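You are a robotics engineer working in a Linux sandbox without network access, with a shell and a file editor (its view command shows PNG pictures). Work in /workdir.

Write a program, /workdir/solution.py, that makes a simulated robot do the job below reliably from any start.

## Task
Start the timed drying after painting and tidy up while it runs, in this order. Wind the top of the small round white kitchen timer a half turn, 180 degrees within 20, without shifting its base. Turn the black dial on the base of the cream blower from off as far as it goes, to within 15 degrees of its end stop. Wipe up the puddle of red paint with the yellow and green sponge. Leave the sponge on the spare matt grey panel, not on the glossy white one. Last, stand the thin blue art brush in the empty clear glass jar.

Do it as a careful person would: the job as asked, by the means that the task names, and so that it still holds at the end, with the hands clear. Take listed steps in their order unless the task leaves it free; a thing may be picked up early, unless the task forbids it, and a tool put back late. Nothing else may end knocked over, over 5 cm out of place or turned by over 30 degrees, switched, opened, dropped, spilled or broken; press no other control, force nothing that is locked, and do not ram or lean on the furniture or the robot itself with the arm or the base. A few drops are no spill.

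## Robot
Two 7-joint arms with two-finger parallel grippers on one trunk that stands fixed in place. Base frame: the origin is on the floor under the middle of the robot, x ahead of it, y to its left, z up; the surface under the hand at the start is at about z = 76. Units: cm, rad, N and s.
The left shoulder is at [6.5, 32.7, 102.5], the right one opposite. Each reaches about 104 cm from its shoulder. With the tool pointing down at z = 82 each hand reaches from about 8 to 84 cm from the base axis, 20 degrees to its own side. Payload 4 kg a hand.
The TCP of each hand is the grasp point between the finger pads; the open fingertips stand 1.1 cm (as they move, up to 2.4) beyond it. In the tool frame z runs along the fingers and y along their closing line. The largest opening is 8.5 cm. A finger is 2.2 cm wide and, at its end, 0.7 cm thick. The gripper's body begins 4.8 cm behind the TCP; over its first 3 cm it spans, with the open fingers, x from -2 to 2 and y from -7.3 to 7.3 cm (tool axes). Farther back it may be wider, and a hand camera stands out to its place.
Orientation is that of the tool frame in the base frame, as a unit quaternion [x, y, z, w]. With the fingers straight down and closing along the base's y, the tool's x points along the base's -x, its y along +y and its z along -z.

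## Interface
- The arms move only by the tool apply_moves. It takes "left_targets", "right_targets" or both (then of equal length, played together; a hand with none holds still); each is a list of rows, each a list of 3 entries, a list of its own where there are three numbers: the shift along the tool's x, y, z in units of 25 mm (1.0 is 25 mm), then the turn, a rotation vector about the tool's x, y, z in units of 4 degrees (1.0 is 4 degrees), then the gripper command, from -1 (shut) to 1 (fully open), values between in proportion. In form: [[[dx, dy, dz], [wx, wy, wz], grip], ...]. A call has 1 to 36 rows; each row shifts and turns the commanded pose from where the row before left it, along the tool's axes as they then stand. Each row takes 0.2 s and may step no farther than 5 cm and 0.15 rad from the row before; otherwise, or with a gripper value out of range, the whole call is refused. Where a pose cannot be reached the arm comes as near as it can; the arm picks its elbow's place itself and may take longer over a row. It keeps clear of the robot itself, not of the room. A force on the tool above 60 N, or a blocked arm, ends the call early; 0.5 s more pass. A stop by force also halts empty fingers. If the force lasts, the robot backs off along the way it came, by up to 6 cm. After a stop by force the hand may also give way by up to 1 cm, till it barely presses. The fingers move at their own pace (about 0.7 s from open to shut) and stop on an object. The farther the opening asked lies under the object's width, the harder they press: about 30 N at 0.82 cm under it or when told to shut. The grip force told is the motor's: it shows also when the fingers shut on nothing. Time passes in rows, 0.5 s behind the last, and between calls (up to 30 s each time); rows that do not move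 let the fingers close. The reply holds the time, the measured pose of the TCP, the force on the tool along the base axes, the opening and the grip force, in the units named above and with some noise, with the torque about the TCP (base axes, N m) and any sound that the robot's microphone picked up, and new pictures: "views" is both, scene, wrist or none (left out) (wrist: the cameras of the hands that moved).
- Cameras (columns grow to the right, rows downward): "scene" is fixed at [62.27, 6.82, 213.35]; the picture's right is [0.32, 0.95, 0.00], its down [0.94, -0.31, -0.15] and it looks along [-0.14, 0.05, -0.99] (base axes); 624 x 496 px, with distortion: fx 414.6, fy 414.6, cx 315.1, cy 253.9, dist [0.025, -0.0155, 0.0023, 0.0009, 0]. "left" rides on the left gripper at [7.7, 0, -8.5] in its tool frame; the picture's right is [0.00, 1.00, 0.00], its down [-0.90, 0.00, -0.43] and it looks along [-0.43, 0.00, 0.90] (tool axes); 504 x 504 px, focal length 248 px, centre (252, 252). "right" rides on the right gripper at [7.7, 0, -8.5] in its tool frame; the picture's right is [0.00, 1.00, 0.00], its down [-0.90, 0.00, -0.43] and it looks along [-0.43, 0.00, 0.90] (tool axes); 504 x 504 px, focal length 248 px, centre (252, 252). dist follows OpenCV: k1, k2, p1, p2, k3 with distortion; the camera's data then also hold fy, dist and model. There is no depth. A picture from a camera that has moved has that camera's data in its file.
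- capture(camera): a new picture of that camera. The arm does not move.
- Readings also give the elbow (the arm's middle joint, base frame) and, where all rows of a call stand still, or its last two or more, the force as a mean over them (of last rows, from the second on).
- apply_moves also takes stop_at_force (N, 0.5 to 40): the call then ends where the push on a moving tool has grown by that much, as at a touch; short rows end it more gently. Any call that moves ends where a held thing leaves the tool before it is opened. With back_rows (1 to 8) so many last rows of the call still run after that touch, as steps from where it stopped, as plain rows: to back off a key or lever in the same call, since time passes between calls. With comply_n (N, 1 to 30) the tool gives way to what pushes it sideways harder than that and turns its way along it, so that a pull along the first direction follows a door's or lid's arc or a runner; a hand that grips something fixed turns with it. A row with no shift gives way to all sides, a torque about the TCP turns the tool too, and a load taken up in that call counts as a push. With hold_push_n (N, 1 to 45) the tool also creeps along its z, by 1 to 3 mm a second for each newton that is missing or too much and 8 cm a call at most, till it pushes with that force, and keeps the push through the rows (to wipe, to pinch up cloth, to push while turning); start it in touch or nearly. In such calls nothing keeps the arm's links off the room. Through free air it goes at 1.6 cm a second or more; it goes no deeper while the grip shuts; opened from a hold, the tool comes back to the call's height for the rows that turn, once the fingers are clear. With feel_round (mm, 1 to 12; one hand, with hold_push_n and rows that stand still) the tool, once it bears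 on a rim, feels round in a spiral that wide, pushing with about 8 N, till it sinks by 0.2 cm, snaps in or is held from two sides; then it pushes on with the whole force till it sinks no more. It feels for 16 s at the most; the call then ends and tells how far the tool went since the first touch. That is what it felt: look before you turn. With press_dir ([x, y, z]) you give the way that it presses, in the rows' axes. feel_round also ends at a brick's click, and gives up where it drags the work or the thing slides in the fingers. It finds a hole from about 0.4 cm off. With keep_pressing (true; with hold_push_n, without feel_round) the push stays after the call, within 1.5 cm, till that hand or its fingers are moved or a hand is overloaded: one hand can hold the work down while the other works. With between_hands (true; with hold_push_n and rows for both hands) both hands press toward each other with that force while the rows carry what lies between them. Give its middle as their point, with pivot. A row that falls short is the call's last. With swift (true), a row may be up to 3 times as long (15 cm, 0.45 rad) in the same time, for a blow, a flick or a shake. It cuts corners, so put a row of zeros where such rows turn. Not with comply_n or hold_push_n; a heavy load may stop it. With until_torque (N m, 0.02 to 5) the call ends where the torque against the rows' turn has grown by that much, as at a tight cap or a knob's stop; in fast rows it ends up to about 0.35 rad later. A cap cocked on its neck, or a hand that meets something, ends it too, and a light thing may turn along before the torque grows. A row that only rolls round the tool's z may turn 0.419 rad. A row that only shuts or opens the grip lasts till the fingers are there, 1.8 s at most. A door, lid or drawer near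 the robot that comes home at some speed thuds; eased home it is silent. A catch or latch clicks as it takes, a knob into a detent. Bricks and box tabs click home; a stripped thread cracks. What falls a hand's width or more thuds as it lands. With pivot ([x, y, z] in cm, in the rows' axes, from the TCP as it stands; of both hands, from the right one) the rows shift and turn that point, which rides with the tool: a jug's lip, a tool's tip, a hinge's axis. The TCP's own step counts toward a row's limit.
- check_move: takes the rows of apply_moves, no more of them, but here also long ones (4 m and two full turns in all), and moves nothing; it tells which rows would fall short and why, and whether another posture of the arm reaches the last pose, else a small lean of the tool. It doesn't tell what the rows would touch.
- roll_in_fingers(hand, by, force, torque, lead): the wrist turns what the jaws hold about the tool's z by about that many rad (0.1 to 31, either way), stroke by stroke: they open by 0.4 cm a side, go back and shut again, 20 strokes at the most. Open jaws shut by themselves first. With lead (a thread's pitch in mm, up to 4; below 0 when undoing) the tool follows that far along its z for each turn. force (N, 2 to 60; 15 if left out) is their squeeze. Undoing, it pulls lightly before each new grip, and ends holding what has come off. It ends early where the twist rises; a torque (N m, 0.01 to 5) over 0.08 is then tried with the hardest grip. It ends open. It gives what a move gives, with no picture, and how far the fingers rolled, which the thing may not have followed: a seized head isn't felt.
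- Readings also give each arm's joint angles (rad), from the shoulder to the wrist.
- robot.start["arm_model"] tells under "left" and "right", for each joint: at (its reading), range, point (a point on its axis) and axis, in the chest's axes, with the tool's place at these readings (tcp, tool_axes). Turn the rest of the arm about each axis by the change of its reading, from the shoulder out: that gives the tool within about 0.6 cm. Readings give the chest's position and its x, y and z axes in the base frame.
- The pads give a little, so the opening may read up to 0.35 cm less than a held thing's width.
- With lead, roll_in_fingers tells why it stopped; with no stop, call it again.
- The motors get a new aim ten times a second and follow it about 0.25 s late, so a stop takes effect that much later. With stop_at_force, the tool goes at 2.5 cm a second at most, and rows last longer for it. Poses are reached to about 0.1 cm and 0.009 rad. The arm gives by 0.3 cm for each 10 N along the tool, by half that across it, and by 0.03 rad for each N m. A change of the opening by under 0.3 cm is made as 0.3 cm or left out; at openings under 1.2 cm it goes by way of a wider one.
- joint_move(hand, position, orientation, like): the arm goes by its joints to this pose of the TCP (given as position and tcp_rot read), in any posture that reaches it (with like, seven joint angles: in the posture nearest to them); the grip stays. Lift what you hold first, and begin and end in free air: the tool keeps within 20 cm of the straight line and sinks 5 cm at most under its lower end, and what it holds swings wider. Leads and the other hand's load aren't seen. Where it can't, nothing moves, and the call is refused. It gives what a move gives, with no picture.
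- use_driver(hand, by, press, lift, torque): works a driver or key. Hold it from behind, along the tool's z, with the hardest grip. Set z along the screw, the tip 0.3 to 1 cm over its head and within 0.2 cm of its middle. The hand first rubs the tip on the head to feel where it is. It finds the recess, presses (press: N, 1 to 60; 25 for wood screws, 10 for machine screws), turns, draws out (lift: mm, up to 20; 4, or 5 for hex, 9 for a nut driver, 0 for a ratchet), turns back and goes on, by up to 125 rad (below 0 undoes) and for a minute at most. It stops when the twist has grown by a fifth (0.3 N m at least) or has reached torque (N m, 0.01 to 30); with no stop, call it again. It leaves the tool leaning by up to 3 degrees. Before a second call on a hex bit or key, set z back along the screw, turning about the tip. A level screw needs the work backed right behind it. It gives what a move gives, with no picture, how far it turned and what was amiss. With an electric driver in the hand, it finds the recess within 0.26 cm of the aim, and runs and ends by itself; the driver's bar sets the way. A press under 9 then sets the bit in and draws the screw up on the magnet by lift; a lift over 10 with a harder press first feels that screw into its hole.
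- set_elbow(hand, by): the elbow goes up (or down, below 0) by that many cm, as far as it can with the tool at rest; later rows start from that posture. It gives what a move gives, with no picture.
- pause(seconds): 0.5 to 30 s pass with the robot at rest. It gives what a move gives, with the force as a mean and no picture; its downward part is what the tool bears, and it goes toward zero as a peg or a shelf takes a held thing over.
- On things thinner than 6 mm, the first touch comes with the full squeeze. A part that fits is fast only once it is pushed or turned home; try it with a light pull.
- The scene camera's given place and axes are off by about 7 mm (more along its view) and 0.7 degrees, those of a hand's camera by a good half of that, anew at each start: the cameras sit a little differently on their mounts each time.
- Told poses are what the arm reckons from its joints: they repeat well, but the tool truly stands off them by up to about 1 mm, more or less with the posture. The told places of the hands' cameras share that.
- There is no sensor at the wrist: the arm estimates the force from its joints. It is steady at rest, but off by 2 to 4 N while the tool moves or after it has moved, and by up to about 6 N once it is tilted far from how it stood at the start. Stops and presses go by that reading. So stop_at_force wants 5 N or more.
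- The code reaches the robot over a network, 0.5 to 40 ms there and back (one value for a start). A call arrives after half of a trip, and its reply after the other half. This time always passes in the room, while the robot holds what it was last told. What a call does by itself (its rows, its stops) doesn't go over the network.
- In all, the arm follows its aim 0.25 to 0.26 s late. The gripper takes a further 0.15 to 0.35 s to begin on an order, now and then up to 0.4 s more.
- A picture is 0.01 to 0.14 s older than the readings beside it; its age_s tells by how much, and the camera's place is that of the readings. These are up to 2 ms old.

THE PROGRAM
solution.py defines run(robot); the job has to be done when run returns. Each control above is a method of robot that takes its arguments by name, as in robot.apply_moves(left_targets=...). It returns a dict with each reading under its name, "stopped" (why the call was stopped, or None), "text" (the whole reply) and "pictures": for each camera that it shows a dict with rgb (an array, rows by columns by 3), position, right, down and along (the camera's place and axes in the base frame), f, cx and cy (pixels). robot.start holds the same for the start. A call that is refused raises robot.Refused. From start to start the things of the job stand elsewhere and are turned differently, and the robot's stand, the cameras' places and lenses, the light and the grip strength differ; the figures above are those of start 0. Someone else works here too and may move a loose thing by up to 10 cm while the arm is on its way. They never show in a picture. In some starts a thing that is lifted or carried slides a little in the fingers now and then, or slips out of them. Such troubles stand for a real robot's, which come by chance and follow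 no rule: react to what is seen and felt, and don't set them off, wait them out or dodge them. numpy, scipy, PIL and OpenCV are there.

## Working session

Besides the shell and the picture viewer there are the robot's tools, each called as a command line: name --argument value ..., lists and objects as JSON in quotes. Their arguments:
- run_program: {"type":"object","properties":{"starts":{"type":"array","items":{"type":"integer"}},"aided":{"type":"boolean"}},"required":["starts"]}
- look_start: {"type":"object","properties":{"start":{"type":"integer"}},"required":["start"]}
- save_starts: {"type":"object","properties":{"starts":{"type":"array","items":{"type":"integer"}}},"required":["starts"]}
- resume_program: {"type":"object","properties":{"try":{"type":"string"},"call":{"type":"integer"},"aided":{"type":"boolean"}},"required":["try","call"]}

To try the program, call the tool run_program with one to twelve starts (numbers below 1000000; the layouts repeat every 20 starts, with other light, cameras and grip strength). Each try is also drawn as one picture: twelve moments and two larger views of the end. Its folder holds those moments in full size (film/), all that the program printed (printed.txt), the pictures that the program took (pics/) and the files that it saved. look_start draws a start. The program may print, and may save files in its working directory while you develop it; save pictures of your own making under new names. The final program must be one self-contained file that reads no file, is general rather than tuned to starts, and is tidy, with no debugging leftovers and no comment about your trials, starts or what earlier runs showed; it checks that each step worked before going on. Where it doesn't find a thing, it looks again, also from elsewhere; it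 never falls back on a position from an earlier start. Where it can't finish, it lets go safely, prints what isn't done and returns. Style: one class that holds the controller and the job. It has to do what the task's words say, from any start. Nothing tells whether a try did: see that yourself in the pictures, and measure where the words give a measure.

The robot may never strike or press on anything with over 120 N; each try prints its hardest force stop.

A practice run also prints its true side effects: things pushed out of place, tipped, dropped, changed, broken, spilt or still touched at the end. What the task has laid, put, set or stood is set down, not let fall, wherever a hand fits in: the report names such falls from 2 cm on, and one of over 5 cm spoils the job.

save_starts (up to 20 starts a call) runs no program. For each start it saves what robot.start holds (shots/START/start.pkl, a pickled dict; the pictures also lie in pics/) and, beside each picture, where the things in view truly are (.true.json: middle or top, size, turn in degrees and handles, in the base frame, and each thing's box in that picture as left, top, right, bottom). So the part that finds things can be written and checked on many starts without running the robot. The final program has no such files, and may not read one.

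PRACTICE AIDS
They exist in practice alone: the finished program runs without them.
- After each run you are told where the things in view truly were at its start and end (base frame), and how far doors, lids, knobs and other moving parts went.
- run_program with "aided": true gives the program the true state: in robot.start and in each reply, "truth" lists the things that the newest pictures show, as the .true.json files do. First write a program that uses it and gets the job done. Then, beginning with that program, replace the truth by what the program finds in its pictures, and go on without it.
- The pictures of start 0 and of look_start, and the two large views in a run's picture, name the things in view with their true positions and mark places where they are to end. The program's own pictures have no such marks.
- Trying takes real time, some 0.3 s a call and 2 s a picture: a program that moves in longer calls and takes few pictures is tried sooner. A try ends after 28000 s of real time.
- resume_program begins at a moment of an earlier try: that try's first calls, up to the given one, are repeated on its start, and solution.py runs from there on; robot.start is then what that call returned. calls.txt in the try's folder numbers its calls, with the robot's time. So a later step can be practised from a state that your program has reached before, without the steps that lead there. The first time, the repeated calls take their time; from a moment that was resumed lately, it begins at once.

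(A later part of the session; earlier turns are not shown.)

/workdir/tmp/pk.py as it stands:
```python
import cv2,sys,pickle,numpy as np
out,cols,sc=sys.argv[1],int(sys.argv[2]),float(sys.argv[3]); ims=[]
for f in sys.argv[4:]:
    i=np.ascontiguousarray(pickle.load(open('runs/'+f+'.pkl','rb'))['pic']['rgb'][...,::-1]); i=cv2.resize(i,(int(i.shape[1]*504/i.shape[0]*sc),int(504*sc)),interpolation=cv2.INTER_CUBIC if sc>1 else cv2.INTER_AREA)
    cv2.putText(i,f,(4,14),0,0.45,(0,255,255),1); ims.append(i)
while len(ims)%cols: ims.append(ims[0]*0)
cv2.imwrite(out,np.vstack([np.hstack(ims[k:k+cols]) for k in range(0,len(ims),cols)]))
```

run_program --starts '[23,24,25,26,27,28,29,30,31,32,33,34]' --aided true

```text
start 23: the program ran to its end; ended at 245 s after 148 calls; force stops 0; side effects: none; picture: runs/015_start23/film.png
truly, at the start (base frame, cm): dial middle [71.0, -6.0, 80.8], turned to 0.0 degrees (shut 0.0, open 355.0); blower dial middle [91.8, 5.9, 81.3], turned to -0.0 degrees (shut 0.0, open 100.0); sponge middle [25.2, 10.1, 77.6]; bare panel top [33.1, -26.5, 76.8], turned 82.0 degrees; art brush middle [33.0, 36.1, 76.5], turned -22.0 degrees; rinsing jar middle [41.4, 22.8, 80.7], turned -12.0 degrees; measuring jug middle [73.0, -68.0, 98.2], turned -30.0 degrees; sorting dish middle [55.0, -43.5, 77.4], turned -90.0 degrees; veined round pebble middle [49.1, 6.0, 76.7], turned 66.0 degrees; chipped pebble middle [50.6, 6.0, 76.8], turned 111.0 degrees; round pebble middle [49.4, -34.8, 76.7], turned 66.0 degrees; round pebble middle [50.0, 4.4, 76.9], turned -29.0 degrees; round pebble middle [52.3, -35.0, 76.8], turned 47.0 degrees; large angular pebble middle [52.9, 5.9, 77.1], turned -136.0 degrees; veined angular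 pebble middle [50.9, -34.0, 76.9], turned 114.0 degrees; veined round pebble middle [54.1, -34.6, 77.0], turned -78.0 degrees
truly, at the end (base frame, cm): dial middle [71.0, -5.7, 80.8], turned to 174.2 degrees (shut 0.0, open 355.0); blower dial middle [91.7, 6.3, 81.3], turned to 100.0 degrees (shut 0.0, open 100.0); sponge middle [33.0, -26.1, 78.4]; bare panel top [33.1, -26.5, 76.8], turned 82.0 degrees; art brush middle [40.6, 20.0, 85.9], turned -107.0 degrees; rinsing jar middle [41.4, 22.8, 80.7], turned -12.0 degrees; large angular pebble middle [52.9, 5.9, 77.1], turned -136.0 degrees; round pebble middle [50.0, 4.4, 76.9], turned -29.0 degrees; chipped pebble middle [50.6, 6.0, 76.8], turned 111.0 degrees; small veined angular pebble middle [51.5, 7.0, 76.7], turned 22.0 degrees; angular pebble middle [53.7, 3.5, 76.9], turned -60.0 degrees; veined round pebble middle [49.1, 6.0, 76.7], turned 66.0 degrees; veined angular pebble middle [51.9, 3.6, 76.7], turned 40.0 degrees; small long pebble middle [50.0, 7.2, 76.6], turned -166.0 degrees; angular pebble middle [54.7, 5.0, 76.8], turned 112.0 degrees; speckled round pebble middle [50.0, 2.7, 76.7], turned -142.0 degrees
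truly, parts that move: dial turns from 0 (shut) to 355 (open) degrees: 0 at the start, 0 to 189.5 on the way, 174.2 at the end; blower dial turns from 0 (shut) to 100 (open) degrees: -0 at the start, -0 to 100 on the way, 100 at the end; blower fan turns from 0 (shut) to 360 (open) degrees: -0 at the start, -0 to 202667 on the way, 202667 at the end
All done.

start 24: the program ran to its end; ended at 295 s after 176 calls; force stops 0; side effects: none; picture: runs/015_start24/film.png
truly, at the start (base frame, cm): dial middle [69.1, -12.0, 80.8], turned to 0.0 degrees (shut 0.0, open 355.0); blower dial middle [91.8, 0.9, 81.3], turned to -0.0 degrees (shut 0.0, open 100.0); sponge middle [36.5, -15.5, 77.6]; bare panel top [36.2, -37.8, 76.8], turned 169.0 degrees; art brush middle [29.1, 43.1, 76.5], turned 165.0 degrees; rinsing jar middle [38.1, 13.7, 80.7], turned 90.0 degrees; veined round pebble middle [49.1, 1.0, 76.7], turned 66.0 degrees; chipped pebble middle [50.6, 1.0, 76.8], turned 111.0 degrees; large angular pebble middle [52.9, 0.9, 77.1], turned -136.0 degrees; round pebble middle [50.0, -0.6, 76.9], turned -29.0 degrees; long pebble middle [55.2, 2.0, 76.7], turned 14.0 degrees; veined angular pebble middle [51.9, -1.4, 76.7], turned 40.0 degrees; speckled round pebble middle [50.0, -2.3, 76.7], turned -142.0 degrees; angular pebble middle [54.7, 0.0, 76.8], turned 112.0 degrees; angular pebble middle [53.7, -1.5, 76.9], turned -60.0 degrees; speckled chipped pebble middle [56.3, 0.7, 76.8], turned 171.0 degrees
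truly, at the end (base frame, cm): dial middle [69.1, -12.1, 80.8], turned to 174.5 degrees (shut 0.0, open 355.0); blower dial middle [91.6, 0.9, 81.3], turned to 100.0 degrees (shut 0.0, open 100.0); sponge middle [36.2, -36.7, 78.4]; bare panel top [36.2, -37.8, 76.8], turned 169.0 degrees; art brush middle [36.9, 11.1, 85.9], turned -115.0 degrees; rinsing jar middle [38.1, 13.7, 80.7], turned 90.0 degrees; small long pebble middle [50.0, 2.2, 76.6], turned -166.0 degrees; veined round pebble middle [49.1, 1.0, 76.7], turned 66.0 degrees; small veined angular pebble middle [51.5, 2.0, 76.7], turned 22.0 degrees; chipped pebble middle [50.6, 1.0, 76.8], turned 111.0 degrees; large angular pebble middle [52.9, 0.9, 77.1], turned -136.0 degrees; round pebble middle [50.0, -0.6, 76.9], turned -29.0 degrees; long pebble middle [55.2, 2.0, 76.7], turned 14.0 degrees; small veined round pebble middle [49.0, -1.4, 76.6], turned -67.0 degrees; long pebble middle [56.8, 2.1, 76.6], turned -156.0 degrees; veined angular pebble middle [51.9, -1.4, 76.7], turned 40.0 degrees
truly, parts that move: dial turns from 0 (shut) to 355 (open) degrees: 0 at the start, 0 to 193.8 on the way, 174.5 at the end; blower dial turns from 0 (shut) to 100 (open) degrees: -0 at the start, -0 to 100 on the way, 100 at the end; blower fan turns from 0 (shut) to 360 (open) degrees: -0 at the start, -0 to 227393 on the way, 227393 at the end
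stand_brush: the left arm was stopped: stopped in row 4 (left hand): the held thing left the tool; the commanded pose is now the measured one
All done.

start 25: the program ran to its end; ended at 491 s after 303 calls; force stops 0; side effects: sponge was laid on the spill, not wiped over it; picture: runs/015_start25/film.png
truly, at the start (base frame, cm): dial middle [75.7, -7.4, 80.8], turned to 0.0 degrees (shut 0.0, open 355.0); blower dial middle [91.8, 5.9, 81.3], turned to -0.0 degrees (shut 0.0, open 100.0); sponge middle [36.9, -10.2, 77.6]; bare panel top [35.1, -42.8, 76.8], turned -8.0 degrees; art brush middle [43.2, 60.0, 76.5], turned 77.0 degrees; rinsing jar middle [31.1, 23.0, 80.7], turned 34.0 degrees; veined round pebble middle [49.1, 6.0, 76.7], turned 66.0 degrees; chipped pebble middle [50.6, 6.0, 76.8], turned 111.0 degrees; round pebble middle [50.0, 4.4, 76.9], turned -29.0 degrees; large angular pebble middle [52.9, 5.9, 77.1], turned -136.0 degrees; veined angular pebble middle [51.9, 3.6, 76.7], turned 40.0 degrees; speckled round pebble middle [50.0, 2.7, 76.7], turned -142.0 degrees; angular pebble middle [54.7, 5.0, 76.8], turned 112.0 degrees; angular pebble middle [53.7, 3.5, 76.9], turned -60.0 degrees; speckled chipped pebble middle [56.3, 5.7, 76.8], turned 171.0 degrees; speckled long pebble middle [51.2, 2.1, 76.6], turned 34.0 degrees
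truly, at the end (base frame, cm): dial middle [75.7, -7.4, 80.8], turned to 0.0 degrees (shut 0.0, open 355.0); blower dial middle [91.8, 5.9, 81.3], turned to -0.0 degrees (shut 0.0, open 100.0); sponge middle [36.9, -10.2, 77.6]; bare panel top [35.1, -42.8, 76.8], turned -8.0 degrees; art brush middle [43.2, 60.0, 76.5], turned 77.0 degrees; rinsing jar middle [31.1, 23.0, 80.7], turned 34.0 degrees; bare panel middle [35.1, -42.8, 76.4], turned -6.0 degrees; measuring jug middle [73.0, -68.0, 98.2], turned -30.0 degrees; sorting dish middle [55.0, -43.5, 77.4], turned -90.0 degrees; round pebble middle [49.4, -34.8, 76.7], turned 66.0 degrees; veined angular pebble middle [50.9, -34.0, 76.9], turned 114.0 degrees; round pebble middle [52.3, -35.0, 76.8], turned 47.0 degrees; round pebble middle [49.4, -33.0, 76.7], turned -12.0 degrees; angular pebble middle [52.2, -33.6, 76.8], turned -104.0 degrees; veined round pebble middle [54.1, -34.6, 77.0], turned -78.0 degrees; angular pebble middle [50.8, -31.8, 76.9], turned -129.0 degrees
truly, parts that move: dial turns from 0 (shut) to 355 (open) degrees: 0 at the start, 0 to 0 on the way, 0 at the end; blower dial turns from 0 (shut) to 100 (open) degrees: -0 at the start, -0 to -0 on the way, -0 at the end
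wind_timer: the fingers can't get round the timer
wind_timer: the fingers can't get round the timer
wind_timer: the fingers can't get round the timer
Not done: wind the timer; turn the blower's dial; wipe up the paint; leave the sponge on the grey panel; stand the brush in the jar

start 26: the program ran to its end; ended at 287 s after 168 calls; force stops 0; side effects: none; picture: runs/015_start26/film.png
truly, at the start (base frame, cm): dial middle [71.2, 15.5, 80.8], turned to 0.0 degrees (shut 0.0, open 355.0); blower dial middle [91.8, 5.9, 81.3], turned to -0.0 degrees (shut 0.0, open 100.0); sponge middle [25.0, 1.2, 77.6]; bare panel top [33.5, -29.5, 76.8], turned -70.0 degrees; art brush middle [34.0, 46.2, 76.5], turned 148.0 degrees; rinsing jar middle [41.3, 20.2, 80.7], turned -160.0 degrees; large long pebble middle [49.5, -10.8, 76.8], turned -49.0 degrees; large long pebble middle [49.2, -8.1, 76.8], turned 97.0 degrees; round pebble middle [50.6, -9.9, 76.7], turned -37.0 degrees; small veined angular pebble middle [49.8, -16.4, 76.8], turned 37.0 degrees; large angular pebble middle [50.8, -6.7, 77.0], turned 99.0 degrees; large speckled angular pebble middle [50.0, -18.4, 77.0], turned 53.0 degrees; angular pebble middle [52.3, -10.7, 76.8], turned 97.0 degrees; large veined round pebble middle [52.3, -8.6, 76.9], turned 54.0 degrees; small angular pebble middle [51.2, -16.5, 76.7], turned -151.0 degrees; speckled round pebble middle [49.7, -4.6, 76.8], turned -159.0 degrees
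truly, at the end (base frame, cm): dial middle [70.9, 15.5, 80.8], turned to 174.1 degrees (shut 0.0, open 355.0); blower dial middle [91.6, 6.0, 81.3], turned to 100.0 degrees (shut 0.0, open 100.0); sponge middle [34.0, -29.1, 78.4]; bare panel top [33.5, -29.5, 76.8], turned -70.0 degrees; art brush middle [41.7, 17.3, 85.9], turned -87.0 degrees; rinsing jar middle [41.3, 20.2, 80.7], turned -160.0 degrees; veined round pebble middle [49.1, 6.0, 76.7], turned 66.0 degrees; paper sheet middle [65.0, 35.0, 76.0], its own corners [[50.2, 45.5, 76.0], [50.2, 24.5, 76.1], [79.9, 24.5, 76.1], [79.9, 45.5, 76.0]], 100% lying open; chipped pebble middle [50.6, 6.0, 76.8], turned 111.0 degrees; glued panel middle [65.7, 35.7, 76.4], turned -88.0 degrees; large angular pebble middle [52.9, 5.9, 77.1], turned -136.0 degrees; round pebble middle [50.0, 4.4, 76.9], turned -29.0 degrees; long pebble middle [55.2, 7.0, 76.7], turned 14.0 degrees; veined angular pebble middle [51.9, 3.6, 76.7], turned 40.0 degrees; angular pebble middle [54.7, 5.0, 76.8], turned 112.0 degrees; speckled chipped pebble middle [56.3, 5.7, 76.8], turned 171.0 degrees
truly, parts that move: dial turns from 0 (shut) to 355 (open) degrees: 0 at the start, 0 to 192.5 on the way, 174.1 at the end; blower dial turns from 0 (shut) to 100 (open) degrees: -0 at the start, -0 to 100 on the way, 100 at the end; blower fan turns from 0 (shut) to 360 (open) degrees: -0 at the start, -0 to 218579 on the way, 218579 at the end
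stand_brush: the left arm was stopped: stopped in row 4 (left hand): the held thing left the tool; the commanded pose is now the measured one
All done.

start 27: the program ran to its end; ended at 246 s after 148 calls; force stops 0; side effects: none; picture: runs/015_start27/film.png
truly, at the start (base frame, cm): dial middle [68.7, 21.9, 80.8], turned to 0.0 degrees (shut 0.0, open 355.0); blower dial middle [91.8, 10.9, 81.3], turned to -0.0 degrees (shut 0.0, open 100.0); sponge middle [38.6, -2.5, 77.6]; bare panel top [30.6, -27.5, 76.8], turned -134.0 degrees; art brush middle [40.2, 57.0, 76.5], turned 133.0 degrees; rinsing jar middle [25.5, 8.7, 80.7], turned 67.0 degrees; veined round pebble middle [49.1, 11.0, 76.7], turned 66.0 degrees; chipped pebble middle [50.6, 11.0, 76.8], turned 111.0 degrees; round pebble middle [50.0, 9.4, 76.9], turned -29.0 degrees; large long pebble middle [49.5, -5.8, 76.8], turned -49.0 degrees; large long pebble middle [49.2, -3.1, 76.8], turned 97.0 degrees; large angular pebble middle [52.9, 10.9, 77.1], turned -136.0 degrees; round pebble middle [50.6, -4.9, 76.7], turned -37.0 degrees; large angular pebble middle [50.8, -1.7, 77.0], turned 99.0 degrees; speckled round pebble middle [49.7, 0.4, 76.8], turned -159.0 degrees; speckled round pebble middle [50.0, 7.7, 76.7], turned -142.0 degrees
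truly, at the end (base frame, cm): dial middle [68.8, 22.0, 80.8], turned to 175.6 degrees (shut 0.0, open 355.0); blower dial middle [91.6, 11.5, 81.3], turned to 100.0 degrees (shut 0.0, open 100.0); sponge middle [31.3, -26.5, 78.4]; bare panel top [30.6, -27.5, 76.8], turned -134.0 degrees; art brush middle [22.8, 7.7, 85.9], turned -149.0 degrees; rinsing jar middle [25.5, 8.7, 80.7], turned 67.0 degrees; veined round pebble middle [49.1, 11.0, 76.7], turned 66.0 degrees; round pebble middle [50.0, 9.4, 76.9], turned -29.0 degrees; chipped pebble middle [50.6, 11.0, 76.8], turned 111.0 degrees; speckled round pebble middle [50.0, 7.7, 76.7], turned -142.0 degrees; small veined round pebble middle [49.9, 6.3, 76.7], turned -80.0 degrees; speckled round pebble middle [50.0, 4.5, 76.7], turned 147.0 degrees; round pebble middle [49.5, 2.6, 77.0], turned 125.0 degrees; speckled long pebble middle [51.2, 7.1, 76.6], turned 34.0 degrees; veined angular pebble middle [51.9, 8.6, 76.7], turned 40.0 degrees; speckled round pebble middle [51.5, 5.6, 77.0], turned -163.0 degrees
truly, parts that move: dial turns from 0 (shut) to 355 (open) degrees: 0 at the start, 0 to 190.2 on the way, 175.6 at the end; blower dial turns from 0 (shut) to 100 (open) degrees: -0 at the start, -0 to 100 on the way, 100 at the end; blower fan turns from 0 (shut) to 360 (open) degrees: -0 at the start, -0 to 222947 on the way, 222947 at the end
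All done.

start 28: the program ran to its end; ended at 241 s after 145 calls; force stops 0; side effects: none; picture: runs/015_start28/film.png
truly, at the start (base frame, cm): dial middle [57.5, 15.0, 80.8], turned to 0.0 degrees (shut 0.0, open 355.0); blower dial middle [91.8, 0.9, 81.3], turned to -0.0 degrees (shut 0.0, open 100.0); sponge middle [38.8, -12.1, 77.6]; bare panel top [34.8, -39.3, 76.8], turned -16.0 degrees; art brush middle [41.2, 31.9, 76.5], turned -102.0 degrees; rinsing jar middle [43.0, 15.0, 80.7], turned -172.0 degrees; large long pebble middle [49.5, -15.8, 76.8], turned -49.0 degrees; large long pebble middle [49.2, -13.1, 76.8], turned 97.0 degrees; large angular pebble middle [50.7, -11.7, 77.0], turned 99.0 degrees; round pebble middle [50.6, -14.9, 76.7], turned -37.0 degrees; speckled round pebble middle [49.7, -9.6, 76.8], turned -159.0 degrees; large veined round pebble middle [52.3, -13.6, 76.9], turned 54.0 degrees; angular pebble middle [52.3, -15.7, 76.8], turned 97.0 degrees; round pebble middle [49.5, -7.4, 77.0], turned 125.0 degrees; small veined angular pebble middle [49.8, -21.4, 76.8], turned 37.0 degrees; round pebble middle [51.8, -9.7, 76.8], turned -108.0 degrees
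truly, at the end (base frame, cm): dial middle [57.5, 14.9, 80.8], turned to 178.3 degrees (shut 0.0, open 355.0); blower dial middle [91.6, 0.9, 81.3], turned to 100.0 degrees (shut 0.0, open 100.0); sponge middle [34.8, -38.9, 78.4]; bare panel top [34.8, -39.3, 76.8], turned -16.0 degrees; art brush middle [42.1, 12.2, 85.9], turned -103.0 degrees; rinsing jar middle [43.0, 15.0, 80.7], turned -172.0 degrees; kitchen timer middle [57.5, 14.9, 77.7], turned 130.0 degrees; small long pebble middle [50.0, 2.2, 76.6], turned -166.0 degrees; small veined angular pebble middle [51.5, 2.0, 76.7], turned 22.0 degrees; paper sheet middle [65.0, 30.0, 76.0], its own corners [[50.2, 40.5, 76.0], [50.2, 19.5, 76.1], [79.9, 19.5, 76.1], [79.9, 40.5, 76.0]], 100% lying open; veined round pebble middle [49.1, 1.0, 76.7], turned 66.0 degrees; glued panel middle [65.7, 30.7, 76.4], turned -88.0 degrees; chipped pebble middle [50.6, 1.0, 76.8], turned 111.0 degrees; large angular pebble middle [52.9, 0.9, 77.1], turned -136.0 degrees; long pebble middle [55.2, 2.0, 76.7], turned 14.0 degrees; angular pebble middle [53.7, -1.5, 76.9], turned -60.0 degrees
truly, parts that move: dial turns from 0 (shut) to 355 (open) degrees: 0 at the start, 0 to 192.8 on the way, 178.3 at the end; blower dial turns from 0 (shut) to 100 (open) degrees: -0 at the start, -0 to 100 on the way, 100 at the end; blower fan turns from 0 (shut) to 360 (open) degrees: -0 at the start, -0 to 203213 on the way, 203213 at the end
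All done.

start 29: the program ran to its end; ended at 256 s after 157 calls; force stops 0; side effects: none; picture: runs/015_start29/film.png
truly, at the start (base frame, cm): dial middle [70.0, -7.0, 80.8], turned to 0.0 degrees (shut 0.0, open 355.0); blower dial middle [91.8, 10.9, 81.3], turned to -0.0 degrees (shut 0.0, open 100.0); sponge middle [26.4, -0.3, 77.6]; bare panel top [36.7, -33.2, 76.8], turned -170.0 degrees; art brush middle [41.5, 59.0, 76.5], turned 144.0 degrees; rinsing jar middle [39.2, 22.0, 80.7], turned -42.0 degrees; large long pebble middle [49.5, -5.8, 76.8], turned -49.0 degrees; large long pebble middle [49.2, -3.1, 76.8], turned 97.0 degrees; round pebble middle [50.6, -4.9, 76.7], turned -37.0 degrees; large speckled angular pebble middle [50.0, -13.4, 77.0], turned 53.0 degrees; large angular pebble middle [50.8, -1.7, 77.0], turned 99.0 degrees; speckled round pebble middle [49.7, 0.4, 76.8], turned -159.0 degrees; veined round pebble middle [49.1, 11.0, 76.7], turned 66.0 degrees; round pebble middle [49.5, 2.6, 77.0], turned 125.0 degrees; angular pebble middle [52.3, -5.7, 76.8], turned 97.0 degrees; large veined round pebble middle [52.3, -3.6, 76.9], turned 54.0 degrees
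truly, at the end (base frame, cm): dial middle [70.2, -7.0, 80.8], turned to 174.4 degrees (shut 0.0, open 355.0); blower dial middle [91.9, 10.9, 81.3], turned to 100.0 degrees (shut 0.0, open 100.0); sponge middle [36.6, -32.6, 78.4]; art brush middle [38.1, 19.3, 85.9], turned -105.0 degrees; rinsing jar middle [39.2, 22.0, 80.7], turned -42.0 degrees; small long pebble middle [50.0, 12.2, 76.6], turned -166.0 degrees; veined round pebble middle [49.1, 11.0, 76.7], turned 66.0 degrees; small veined angular pebble middle [51.5, 12.0, 76.7], turned 22.0 degrees; chipped pebble middle [50.6, 11.0, 76.8], turned 111.0 degrees; round pebble middle [50.0, 9.4, 76.9], turned -29.0 degrees; large angular pebble middle [52.9, 10.9, 77.1], turned -136.0 degrees; small veined round pebble middle [49.0, 8.6, 76.6], turned -67.0 degrees; long pebble middle [55.2, 12.0, 76.7], turned 14.0 degrees; speckled round pebble middle [51.5, 5.6, 77.0], turned -163.0 degrees; round pebble middle [49.5, 2.6, 77.0], turned 125.0 degrees; speckled round pebble middle [50.0, 4.5, 76.7], turned 147.0 degrees
truly, parts that move: dial turns from 0 (shut) to 355 (open) degrees: 0 at the start, 0 to 189.8 on the way, 174.4 at the end; blower dial turns from 0 (shut) to 100 (open) degrees: -0 at the start, -0 to 100 on the way, 100 at the end; blower fan turns from 0 (shut) to 360 (open) degrees: -0 at the start, -0 to 210077 on the way, 210077 at the end
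All done.

start 30: the program ran to its end; ended at 253 s after 147 calls; force stops 0; side effects: none; picture: runs/015_start30/film.png
truly, at the start (base frame, cm): dial middle [57.0, 10.3, 80.8], turned to 0.0 degrees (shut 0.0, open 355.0); blower dial middle [96.8, 0.9, 81.3], turned to -0.0 degrees (shut 0.0, open 100.0); sponge middle [45.5, -23.9, 77.6]; bare panel top [33.9, -46.1, 76.8], turned 98.0 degrees; art brush middle [35.3, 19.5, 76.5], turned -147.0 degrees; rinsing jar middle [42.1, 38.4, 80.7], turned -149.0 degrees; large long pebble middle [54.2, -13.1, 76.8], turned 97.0 degrees; large long pebble middle [54.5, -15.8, 76.8], turned -49.0 degrees; speckled round pebble middle [54.7, -9.6, 76.8], turned -159.0 degrees; large angular pebble middle [55.7, -11.7, 77.0], turned 99.0 degrees; round pebble middle [55.6, -14.9, 76.7], turned -37.0 degrees; round pebble middle [54.5, -7.4, 77.0], turned 125.0 degrees; small veined angular pebble middle [54.8, -21.4, 76.8], turned 37.0 degrees; large veined round pebble middle [57.3, -13.6, 76.9], turned 54.0 degrees; angular pebble middle [57.3, -15.7, 76.8], turned 97.0 degrees; round pebble middle [56.8, -9.7, 76.8], turned -108.0 degrees
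truly, at the end (base frame, cm): dial middle [56.7, 10.3, 80.8], turned to 178.7 degrees (shut 0.0, open 355.0); blower dial middle [96.5, 1.1, 81.3], turned to 100.0 degrees (shut 0.0, open 100.0); sponge middle [33.7, -45.4, 78.4]; bare panel top [33.9, -46.1, 76.8], turned 98.0 degrees; art brush middle [43.0, 35.6, 85.9], turned -72.0 degrees; rinsing jar middle [42.1, 38.4, 80.7], turned -149.0 degrees; glue brush middle [40.0, 75.0, 76.4], turned -90.0 degrees; painted board middle [70.5, 48.6, 76.4], turned -91.0 degrees; red-tipped slat middle [72.7, 41.8, 77.2], turned -92.0 degrees; blue-dabbed slat middle [73.1, 44.5, 77.2], turned -91.0 degrees; red-streaked slat middle [73.2, 47.8, 77.2], turned -92.0 degrees; pink-and-green slat middle [73.2, 51.1, 77.2], turned -90.0 degrees; red-blotched slat middle [73.3, 54.1, 77.2], turned -88.0 degrees; paper sheet middle [70.0, 30.0, 76.0], its own corners [[55.2, 40.5, 76.0], [55.2, 19.5, 76.1], [84.9, 19.5, 76.1], [84.9, 40.5, 76.0]], 100% lying open; glued panel middle [70.7, 30.7, 76.4], turned -88.0 degrees; paint brush middle [53.5, 79.9, 76.4], turned 88.0 degrees
truly, parts that move: dial turns from 0 (shut) to 355 (open) degrees: 0 at the start, 0 to 193.9 on the way, 178.7 at the end; blower dial turns from 0 (shut) to 100 (open) degrees: -0 at the start, -0 to 100 on the way, 100 at the end; blower fan turns from 0 (shut) to 360 (open) degrees: -0 at the start, -0 to 232775 on the way, 232775 at the end
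All done.

start 31: the program ran to its end; ended at 380 s after 251 calls; force stops 0; side effects: none; picture: runs/015_start31/film.png
truly, at the start (base frame, cm): dial middle [60.2, 23.2, 80.8], turned to 0.0 degrees (shut 0.0, open 355.0); blower dial middle [91.8, 10.9, 81.3], turned to -0.0 degrees (shut 0.0, open 100.0); sponge middle [31.9, -5.6, 77.6]; bare panel top [31.4, -34.4, 76.8], turned -166.0 degrees; art brush middle [42.5, 62.0, 76.5], turned 142.0 degrees; rinsing jar middle [24.0, 35.6, 80.7], turned 175.0 degrees; large long pebble middle [49.2, -3.1, 76.8], turned 97.0 degrees; large long pebble middle [49.5, -5.8, 76.8], turned -49.0 degrees; speckled round pebble middle [49.7, 0.4, 76.8], turned -159.0 degrees; large angular pebble middle [50.8, -1.7, 77.0], turned 99.0 degrees; round pebble middle [50.6, -4.9, 76.7], turned -37.0 degrees; round pebble middle [49.5, 2.6, 77.0], turned 125.0 degrees; small veined angular pebble middle [49.8, -11.4, 76.8], turned 37.0 degrees; large veined round pebble middle [52.3, -3.6, 76.9], turned 54.0 degrees; angular pebble middle [52.3, -5.7, 76.8], turned 97.0 degrees; round pebble middle [51.8, 0.3, 76.8], turned -108.0 degrees
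truly, at the end (base frame, cm): dial middle [60.1, 23.4, 80.8], turned to 158.5 degrees (shut 0.0, open 355.0); blower dial middle [91.7, 11.2, 81.3], turned to 100.0 degrees (shut 0.0, open 100.0); sponge middle [32.3, -33.2, 78.4]; bare panel top [31.4, -34.4, 76.8], turned -166.0 degrees; art brush middle [42.4, 62.3, 76.5], turned 145.0 degrees; rinsing jar middle [24.0, 35.6, 80.7], turned 175.0 degrees; measuring jug middle [73.0, -63.0, 98.2], turned -30.0 degrees; bare panel middle [31.4, -34.4, 76.4], turned -164.0 degrees; sorting dish middle [55.0, -38.5, 77.4], turned -90.0 degrees; round pebble middle [49.4, -29.8, 76.7], turned 66.0 degrees; round pebble middle [52.3, -30.0, 76.8], turned 47.0 degrees; veined angular pebble middle [50.9, -29.0, 76.9], turned 114.0 degrees
truly, parts that move: dial turns from 0 (shut) to 355 (open) degrees: 0 at the start, 0 to 188.5 on the way, 158.5 at the end; blower dial turns from 0 (shut) to 100 (open) degrees: -0 at the start, -0 to 100 on the way, 100 at the end; blower fan turns from 0 (shut) to 360 (open) degrees: -0 at the start, -0 to 212729 on the way, 212729 at the end
stand_brush: the brush isn't in the fingers
stand_brush: the brush isn't in the fingers
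stand_brush: the brush isn't in the fingers
stand_brush: the brush isn't in the fingers
stand_brush: the brush isn't in the fingers
stand_brush: the brush isn't in the fingers
stand_brush: the brush isn't in the fingers
Not done: stand the brush in the jar

start 32: the program ran to its end; ended at 246 s after 151 calls; force stops 0; side effects: none; picture: runs/015_start32/film.png
truly, at the start (base frame, cm): dial middle [71.5, -3.5, 80.8], turned to 0.0 degrees (shut 0.0, open 355.0); blower dial middle [91.8, 5.9, 81.3], turned to -0.0 degrees (shut 0.0, open 100.0); sponge middle [25.4, 0.8, 77.6]; bare panel top [34.6, -36.9, 76.8], turned -89.0 degrees; art brush middle [32.3, 44.0, 76.5], turned -109.0 degrees; rinsing jar middle [46.2, 16.0, 80.7], turned 65.0 degrees; veined round pebble middle [49.1, 6.0, 76.7], turned 66.0 degrees; chipped pebble middle [50.6, 6.0, 76.8], turned 111.0 degrees; large angular pebble middle [52.9, 5.9, 77.1], turned -136.0 degrees; long pebble middle [55.2, 7.0, 76.7], turned 14.0 degrees; round pebble middle [50.0, 4.4, 76.9], turned -29.0 degrees; paper sheet middle [65.0, 35.0, 76.0], its own corners [[50.2, 45.5, 76.0], [50.2, 24.5, 76.1], [79.8, 24.5, 76.1], [79.9, 45.5, 76.0]], 100% lying open; speckled chipped pebble middle [56.3, 5.7, 76.8], turned 171.0 degrees; glued panel middle [65.7, 35.7, 76.4], turned -88.0 degrees; angular pebble middle [54.7, 5.0, 76.8], turned 112.0 degrees; long pebble middle [58.0, 6.2, 76.7], turned 101.0 degrees
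truly, at the end (base frame, cm): dial middle [71.5, -3.5, 80.8], turned to 178.2 degrees (shut 0.0, open 355.0); blower dial middle [91.6, 5.9, 81.3], turned to 100.0 degrees (shut 0.0, open 100.0); sponge middle [34.3, -36.7, 78.4]; bare panel top [34.6, -36.9, 76.8], turned -89.0 degrees; art brush middle [45.0, 13.3, 85.9], turned -113.0 degrees; rinsing jar middle [46.2, 16.0, 80.7], turned 65.0 degrees; small veined angular pebble middle [51.5, 7.0, 76.7], turned 22.0 degrees; veined round pebble middle [49.1, 6.0, 76.7], turned 66.0 degrees; chipped pebble middle [50.6, 6.0, 76.8], turned 111.0 degrees; long pebble middle [55.2, 7.0, 76.7], turned 14.0 degrees; large angular pebble middle [52.9, 5.9, 77.1], turned -136.0 degrees; long pebble middle [56.8, 7.1, 76.6], turned -156.0 degrees; round pebble middle [50.0, 4.4, 76.9], turned -29.0 degrees; speckled chipped pebble middle [56.3, 5.7, 76.8], turned 171.0 degrees; angular pebble middle [54.7, 5.0, 76.8], turned 112.0 degrees; small round pebble middle [58.9, 7.0, 76.7], turned -137.0 degrees
truly, parts that move: dial turns from 0 (shut) to 355 (open) degrees: 0 at the start, 0 to 192.7 on the way, 178.2 at the end; blower dial turns from 0 (shut) to 100 (open) degrees: -0 at the start, -0 to 100 on the way, 100 at the end; blower fan turns from 0 (shut) to 360 (open) degrees: -0 at the start, -0 to 199313 on the way, 199313 at the end
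All done.

start 33: the program ran to its end; ended at 235 s after 144 calls; force stops 0; side effects: none; picture: runs/015_start33/film.png
truly, at the start (base frame, cm): dial middle [79.5, 5.4, 80.8], turned to 0.0 degrees (shut 0.0, open 355.0); blower dial middle [91.8, 5.9, 81.3], turned to -0.0 degrees (shut 0.0, open 100.0); sponge middle [31.3, -11.6, 77.6]; bare panel top [35.6, -31.8, 76.8], turned -161.0 degrees; art brush middle [45.8, 64.7, 76.5], turned 67.0 degrees; rinsing jar middle [34.9, 17.3, 80.7], turned -174.0 degrees; paper sheet middle [65.0, 35.0, 76.0], its own corners [[50.2, 45.5, 76.0], [50.2, 24.5, 76.1], [79.9, 24.5, 76.1], [79.9, 45.5, 76.0]], 100% lying open; glued panel middle [65.7, 35.7, 76.4], turned -88.0 degrees; veined round pebble middle [49.1, 6.0, 76.7], turned 66.0 degrees; chipped pebble middle [50.6, 6.0, 76.8], turned 111.0 degrees; large angular pebble middle [52.9, 5.9, 77.1], turned -136.0 degrees; round pebble middle [50.0, 4.4, 76.9], turned -29.0 degrees; speckled chipped pebble middle [56.3, 5.7, 76.8], turned 171.0 degrees; angular pebble middle [54.7, 5.0, 76.8], turned 112.0 degrees; long pebble middle [58.0, 6.2, 76.7], turned 101.0 degrees; veined angular pebble middle [51.9, 3.6, 76.7], turned 40.0 degrees
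truly, at the end (base frame, cm): dial middle [79.6, 5.2, 80.8], turned to 179.1 degrees (shut 0.0, open 355.0); blower dial middle [91.6, 5.9, 81.3], turned to 100.0 degrees (shut 0.0, open 100.0); sponge middle [35.2, -31.2, 78.4]; art brush middle [36.5, 19.7, 85.9], turned 58.0 degrees; rinsing jar middle [34.9, 17.3, 80.7], turned -174.0 degrees; veined round pebble middle [49.1, 6.0, 76.7], turned 66.0 degrees; small veined round pebble middle [49.0, 3.6, 76.6], turned -67.0 degrees; small long pebble middle [50.0, 7.2, 76.6], turned -166.0 degrees; round pebble middle [50.0, 4.4, 76.9], turned -29.0 degrees; chipped pebble middle [50.6, 6.0, 76.8], turned 111.0 degrees; speckled round pebble middle [50.0, 2.7, 76.7], turned -142.0 degrees; small chipped pebble middle [49.0, 0.5, 76.6], turned -116.0 degrees; small veined angular pebble middle [51.5, 7.0, 76.7], turned 22.0 degrees; small veined round pebble middle [49.9, 1.3, 76.7], turned -80.0 degrees; veined angular pebble middle [51.9, 3.6, 76.7], turned 40.0 degrees; speckled round pebble middle [50.0, -0.5, 76.7], turned 147.0 degrees
truly, parts that move: dial turns from 0 (shut) to 355 (open) degrees: 0 at the start, 0 to 193.3 on the way, 179.1 at the end; blower dial turns from 0 (shut) to 100 (open) degrees: -0 at the start, -0 to 100 on the way, 100 at the end; blower fan turns from 0 (shut) to 360 (open) degrees: -0 at the start, -0 to 208907 on the way, 208907 at the end
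All done.

start 34: the program ran to its end; ended at 250 s after 146 calls; force stops 0; side effects: none; picture: runs/015_start34/film.png
truly, at the start (base frame, cm): dial middle [75.0, -1.2, 80.8], turned to 0.0 degrees (shut 0.0, open 355.0); blower dial middle [91.8, 5.9, 81.3], turned to -0.0 degrees (shut 0.0, open 100.0); sponge middle [39.6, -13.1, 77.6]; bare panel top [33.9, -40.0, 76.8], turned 54.0 degrees; art brush middle [28.3, 51.8, 76.5], turned -84.0 degrees; rinsing jar middle [44.3, 20.2, 80.7], turned -164.0 degrees; large long pebble middle [49.5, -10.8, 76.8], turned -49.0 degrees; large long pebble middle [49.2, -8.1, 76.8], turned 97.0 degrees; round pebble middle [50.6, -9.9, 76.7], turned -37.0 degrees; small round pebble middle [51.0, -11.9, 76.6], turned 17.0 degrees; small veined angular pebble middle [49.8, -16.4, 76.8], turned 37.0 degrees; large angular pebble middle [50.8, -6.7, 77.0], turned 99.0 degrees; small long pebble middle [48.9, -17.4, 76.6], turned -97.0 degrees; small veined angular pebble middle [48.9, -6.1, 76.7], turned 70.0 degrees; angular pebble middle [52.3, -10.7, 76.8], turned 97.0 degrees; large speckled angular pebble middle [50.0, -18.4, 77.0], turned 53.0 degrees
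truly, at the end (base frame, cm): dial middle [74.9, -1.1, 80.8], turned to 177.2 degrees (shut 0.0, open 355.0); blower dial middle [91.6, 6.0, 81.3], turned to 100.0 degrees (shut 0.0, open 100.0); sponge middle [33.4, -39.7, 78.4]; bare panel top [33.9, -40.0, 76.8], turned 54.0 degrees; art brush middle [44.5, 17.3, 85.9], turned -88.0 degrees; rinsing jar middle [44.3, 20.2, 80.7], turned -164.0 degrees; paper sheet middle [65.0, 35.0, 76.0], its own corners [[50.2, 45.5, 76.0], [50.2, 24.5, 76.1], [79.9, 24.5, 76.1], [79.9, 45.5, 76.0]], 100% lying open; glued panel middle [65.7, 35.7, 76.4], turned -88.0 degrees; chipped pebble middle [50.6, 6.0, 76.8], turned 111.0 degrees; large angular pebble middle [52.9, 5.9, 77.1], turned -136.0 degrees; round pebble middle [50.0, 4.4, 76.9], turned -29.0 degrees; angular pebble middle [54.7, 5.0, 76.8], turned 112.0 degrees; speckled chipped pebble middle [56.3, 5.7, 76.8], turned 171.0 degrees; veined angular pebble middle [51.9, 3.6, 76.7], turned 40.0 degrees; long pebble middle [58.0, 6.2, 76.7], turned 101.0 degrees; speckled round pebble middle [50.0, 2.7, 76.7], turned -142.0 degrees
truly, parts that move: dial turns from 0 (shut) to 355 (open) degrees: 0 at the start, 0 to 191.9 on the way, 177.2 at the end; blower dial turns from 0 (shut) to 100 (open) degrees: -0 at the start, -0 to 100 on the way, 100 at the end; blower fan turns from 0 (shut) to 360 (open) degrees: -0 at the start, -0 to 233555 on the way, 233555 at the end
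All done.
```

```bash
cd /workdir; tmp/L 015_start25 'STEP surv' 'STEP wind' | grep -E 'SPOT timer|CAL'; tmp/L 015_start25 'STEP wind' | grep -v LOOK | head -22; echo; grep CAL runs/015_start31/log.txt; tmp/L 015_start31 'STEP stand' | grep -v LOOK | sed -n 4,22p
```

```text
 CAL right [-0.57 0.29 0.05] 0.22244745
 CAL left [-0.21 -0.46 -0.29] 0.26984933
 SPOT timer v08 [75.37 -7.31] s=0.74 h=0 err [-0.33 0.09]
STEP wind_timer 126.4
 t=130.6 r n=17 p=[73.89 -9.45 94.97] h=52.9 t=12.1 F=[-0.1, -0.4, 0.5] w=8.53 g=0.0 
 t=131.4 r n=1 p=[73.89 -9.45 94.97] h=52.9 t=12.1 F=[-0.3, -0.2, 0.5] w=8.53 g=0.0 
 SPOT timer v29 None 
 t=132.3 r n=2 p=[73.72 -9.44 94.88] h=53.3 t=11.8 F=[1.1, -0.2, 1.7] w=8.53 g=0.0 
 t=134.3 r n=7 p=[ 73.66 -9.58 104.38] h=52.9 t=12.4 F=[0.5, -0.6, 0.4] w=8.53 g=0.1 
 SPOT timer v30 None 
 t=136.4 l n=8 p=[ 41.95 35.98 112. ] h=0.0 t=0.1 F=[-1.7, 0.4, 0.1] w=8.53 g=0.1 
 t=138.9 l n=8 p=[ 38.08 54.05 111.96] h=20.0 t=-0.2 F=[-1.3, -0.5, 1.1] w=8.53 g=0.0 
 t=142.8 r n=13 p=[ 41.94 -36.09 111.95] h=-0.1 t=-0.0 F=[1.3, 0.1, 0.2] w=8.53 g=0.1 
 t=145.0 r n=8 p=[ 38.02 -54.01 112.11] h=-20.0 t=-0.1 F=[1.1, 1.3, 0.7] w=8.53 g=0.1 
 t=148.3 l n=13 p=[ 63.91 21.94 105.86] h=-10.4 t=49.6 F=[-1.3, -1.0, 3.1] w=8.53 g=0.0 
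 t=150.9 l n=6 p=[ 57.96 12. 110.02] h=0.3 t=32.2 F=[0.1, -1.3, 3.2] w=8.53 g=0.0 
 SPOT timer v34 [75.34 -7.31] s=0.74 h=0 err [-0.36 0.09]
 t=154.3 l n=14 p=[ 38.04 53.98 111.91] h=20.0 t=0.2 F=[-0.1, -1.2, 1.2] w=8.53 g=0.1 
 t=158.5 r n=17 p=[73.73 -9.48 94.88] h=53.1 t=12.1 F=[-0.4, 0.6, 0.8] w=8.53 g=0.0 
 t=159.2 r n=1 p=[73.74 -9.49 94.86] h=53.0 t=12.1 F=[-0.2, 0.1, 1.0] w=8.53 g=0.0 
 SPOT timer v35 None 
 t=160.1 r n=2 p=[73.72 -9.47 94.92] h=53.4 t=12.1 F=[0.0, -0.4, 0.7] w=8.53 g=0.0 
 t=162.2 r n=7 p=[ 73.6 -9.44 104.09] h=52.8 t=12.0 F=[-1.1, -0.1, 0.5] w=8.53 g=0.1 
 SPOT timer v36 None 
 t=164.4 l n=8 p=[ 41.98 35.99 112.07] h=-0.1 t=-0.5 F=[-1.8, 0.1, 2.6] w=8.53 g=0.0 

  CAL right [-0.36 -0.3  -0.01] 0.3376422
  CAL left [-0.03  0.04 -0.68] 0.30794108
 t=212.7 l n=11 p=[50.5 55.36 91.36] h=-38.4 t=-0.0 F=[1.7, -0.5, 0.7] w=8.51 g=0.0 
 t=214.2 l n=1 p=[50.58 55.32 91.42] h=-38.4 t=-0.0 F=[0.5, 0.0, 0.1] w=3.55 g=0.1 
 SPOT brush v33 [48.53 57.21] s=1.26 h=-38 err [ 6.03 -4.79]
 t=215.8 l n=5 p=[50.68 55.55 82.9 ] h=-37.9 t=-0.2 F=[-0.2, 1.4, -0.2] w=3.55 g=0.0 
 SPOT brush v34 [48.56 57.19] s=1.28 h=-38 err [ 6.06 -4.81]
 t=216.5 l n=1 p=[50.78 55.53 83.06] h=-38.0 t=0.4 F=[-0.3, 1.9, 0.1] w=3.55 g=0.0 
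 t=219.2 l n=11 p=[50.68 55.47 78.4 ] h=-37.9 t=-0.1 F=[0.2, 0.6, -0.2] w=3.55 g=0.0 {'stop_at_force': 6} 
 SPOT brush v35 [48.54 57.17] s=1.23 h=-38 err [ 6.04 -4.83]
 t=220.2 l n=2 p=[50.68 55.47 78.39] h=-37.9 t=-0.1 F=[0.4, 0.7, -0.1] w=3.55 g=0.2 
 t=221.3 l n=1 p=[50.76 55.52 78.68] h=-37.9 t=-0.2 F=[-0.2, 0.9, 2.3] w=0.0 g=16.4 
PRINT stand_brush: the brush isn't in the fingers
 t=222.2 r n=2 p=[ 38.05 -53.99 111.98] h=-19.9 t=0.1 F=[1.2, 3.4, -0.4] w=8.51 g=0.1 
 t=223.9 l n=6 p=[50.7 55.56 90.49] h=-37.9 t=-0.1 F=[1.5, 1.1, -0.7] w=0.0 g=16.6 
 t=226.8 l n=12 p=[ 37.89 53.96 111.89] h=20.0 t=0.1 F=[0.7, 0.8, -1.4] w=0.0 g=16.7 
 t=228.3 l n=1 p=[ 37.9 53.96 111.89] h=20.0 t=0.1 F=[0.6, 0.9, -1.5] w=8.47 g=0.0 
 t=230.6 l n=9 p=[ 23.6 35.74 103.96] h=0.0 t=3.9 F=[1.0, 0.5, -1.1] w=8.47 g=0.0 
 SPOT jar v36 [23.65 35.7 ] s=1.21 h=0 err [-0.35 0.1 ]
 t=232.8 l n=8 p=[ 41.94 36.01 112.09] h=0.1 t=0.0 F=[0.2, 1.4, -0.9] w=8.47 g=0.0 
 SPOT brush v37 [48.33 57.22] s=1.21 h=-39 err [ 5.73 -4.88]
```

```bash
cd /workdir; python tmp/pk.py tmp/m.png 3 1 015_start25/v08 015_start25/v29 015_start25/v30 015_start31/v33 015_start31/v35 015_start31/v37
```

```text
(no output)
```

View /workdir/tmp/m.png

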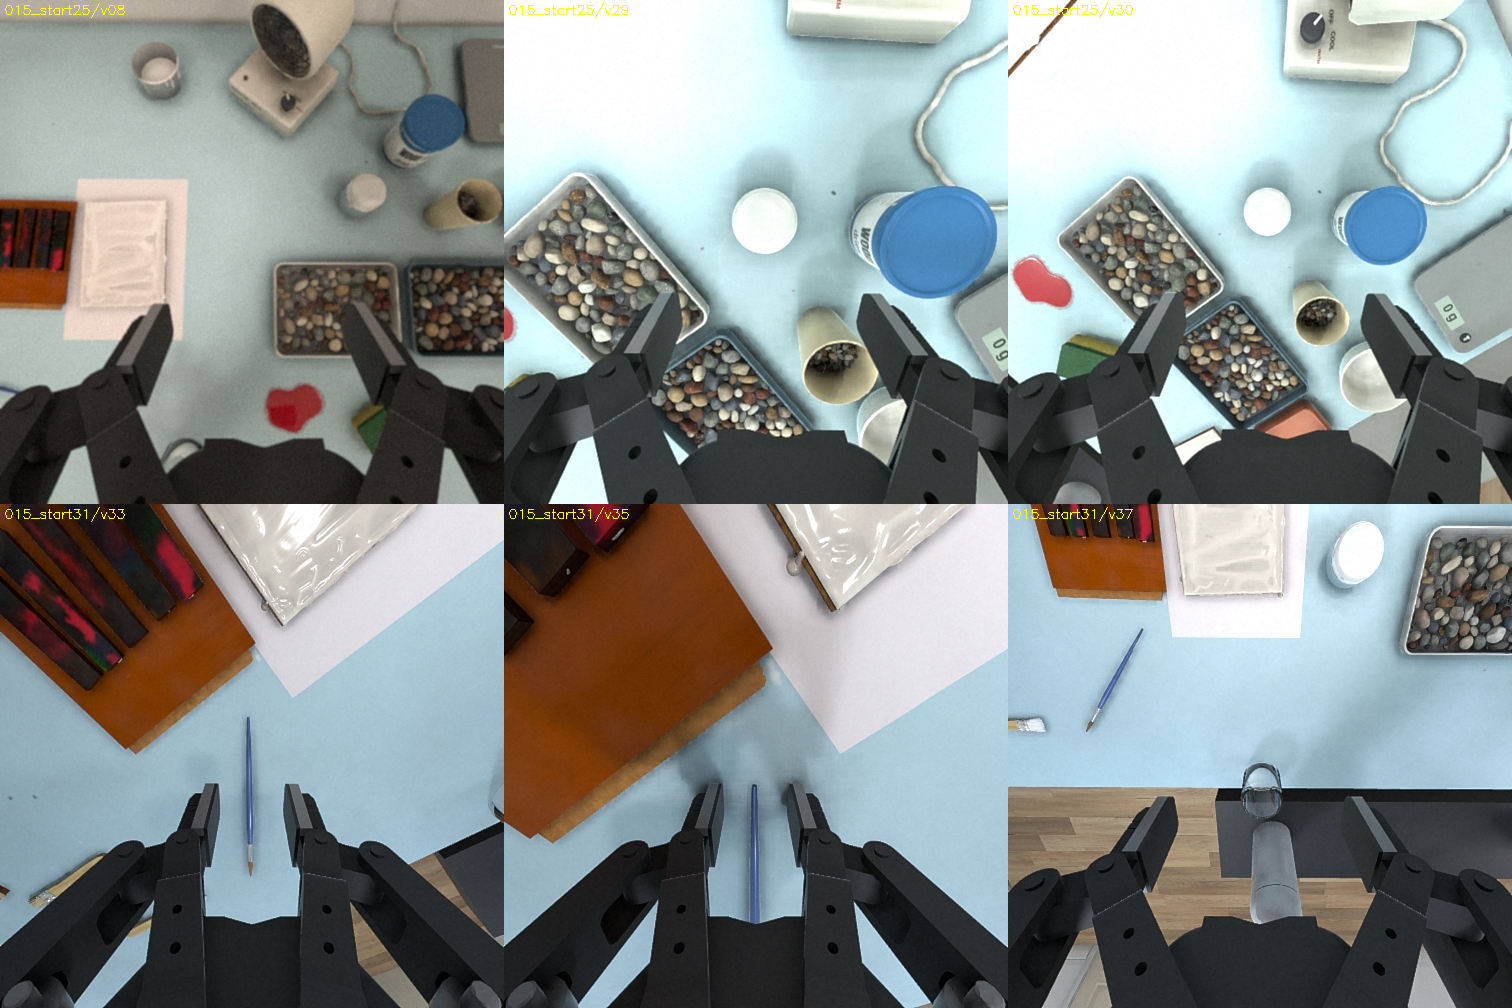

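save_starts --starts '[100,101,102,103,104,105,106,107,108,109,110,111,112,113,114,115,116,117,118,119]'

```text
shots/100: start.pkl, pics/000_scene.true.json, pics/000_right.true.json, pics/000_left.true.json
shots/101: start.pkl, pics/000_scene.true.json, pics/000_right.true.json, pics/000_left.true.json
shots/102: start.pkl, pics/000_scene.true.json, pics/000_right.true.json, pics/000_left.true.json
shots/103: start.pkl, pics/000_scene.true.json, pics/000_right.true.json, pics/000_left.true.json
shots/104: start.pkl, pics/000_scene.true.json, pics/000_right.true.json, pics/000_left.true.json
shots/105: start.pkl, pics/000_scene.true.json, pics/000_right.true.json, pics/000_left.true.json
shots/106: start.pkl, pics/000_scene.true.json, pics/000_right.true.json, pics/000_left.true.json
shots/107: start.pkl, pics/000_scene.true.json, pics/000_right.true.json, pics/000_left.true.json
shots/108: start.pkl, pics/000_scene.true.json, pics/000_right.true.json, pics/000_left.true.json
shots/109: start.pkl, pics/000_scene.true.json, pics/000_right.true.json, pics/000_left.true.json
shots/110: start.pkl, pics/000_scene.true.json, pics/000_right.true.json, pics/000_left.true.json
shots/111: start.pkl, pics/000_scene.true.json, pics/000_right.true.json, pics/000_left.true.json
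shots/112: start.pkl, pics/000_scene.true.json, pics/000_right.true.json, pics/000_left.true.json
shots/113: start.pkl, pics/000_scene.true.json, pics/000_right.true.json, pics/000_left.true.json
shots/114: start.pkl, pics/000_scene.true.json, pics/000_right.true.json, pics/000_left.true.json
shots/115: start.pkl, pics/000_scene.true.json, pics/000_right.true.json, pics/000_left.true.json
shots/116: start.pkl, pics/000_scene.true.json, pics/000_right.true.json, pics/000_left.true.json
shots/117: start.pkl, pics/000_scene.true.json, pics/000_right.true.json, pics/000_left.true.json
shots/118: start.pkl, pics/000_scene.true.json, pics/000_right.true.json, pics/000_left.true.json
shots/119: start.pkl, pics/000_scene.true.json, pics/000_right.true.json, pics/000_left.true.json
```

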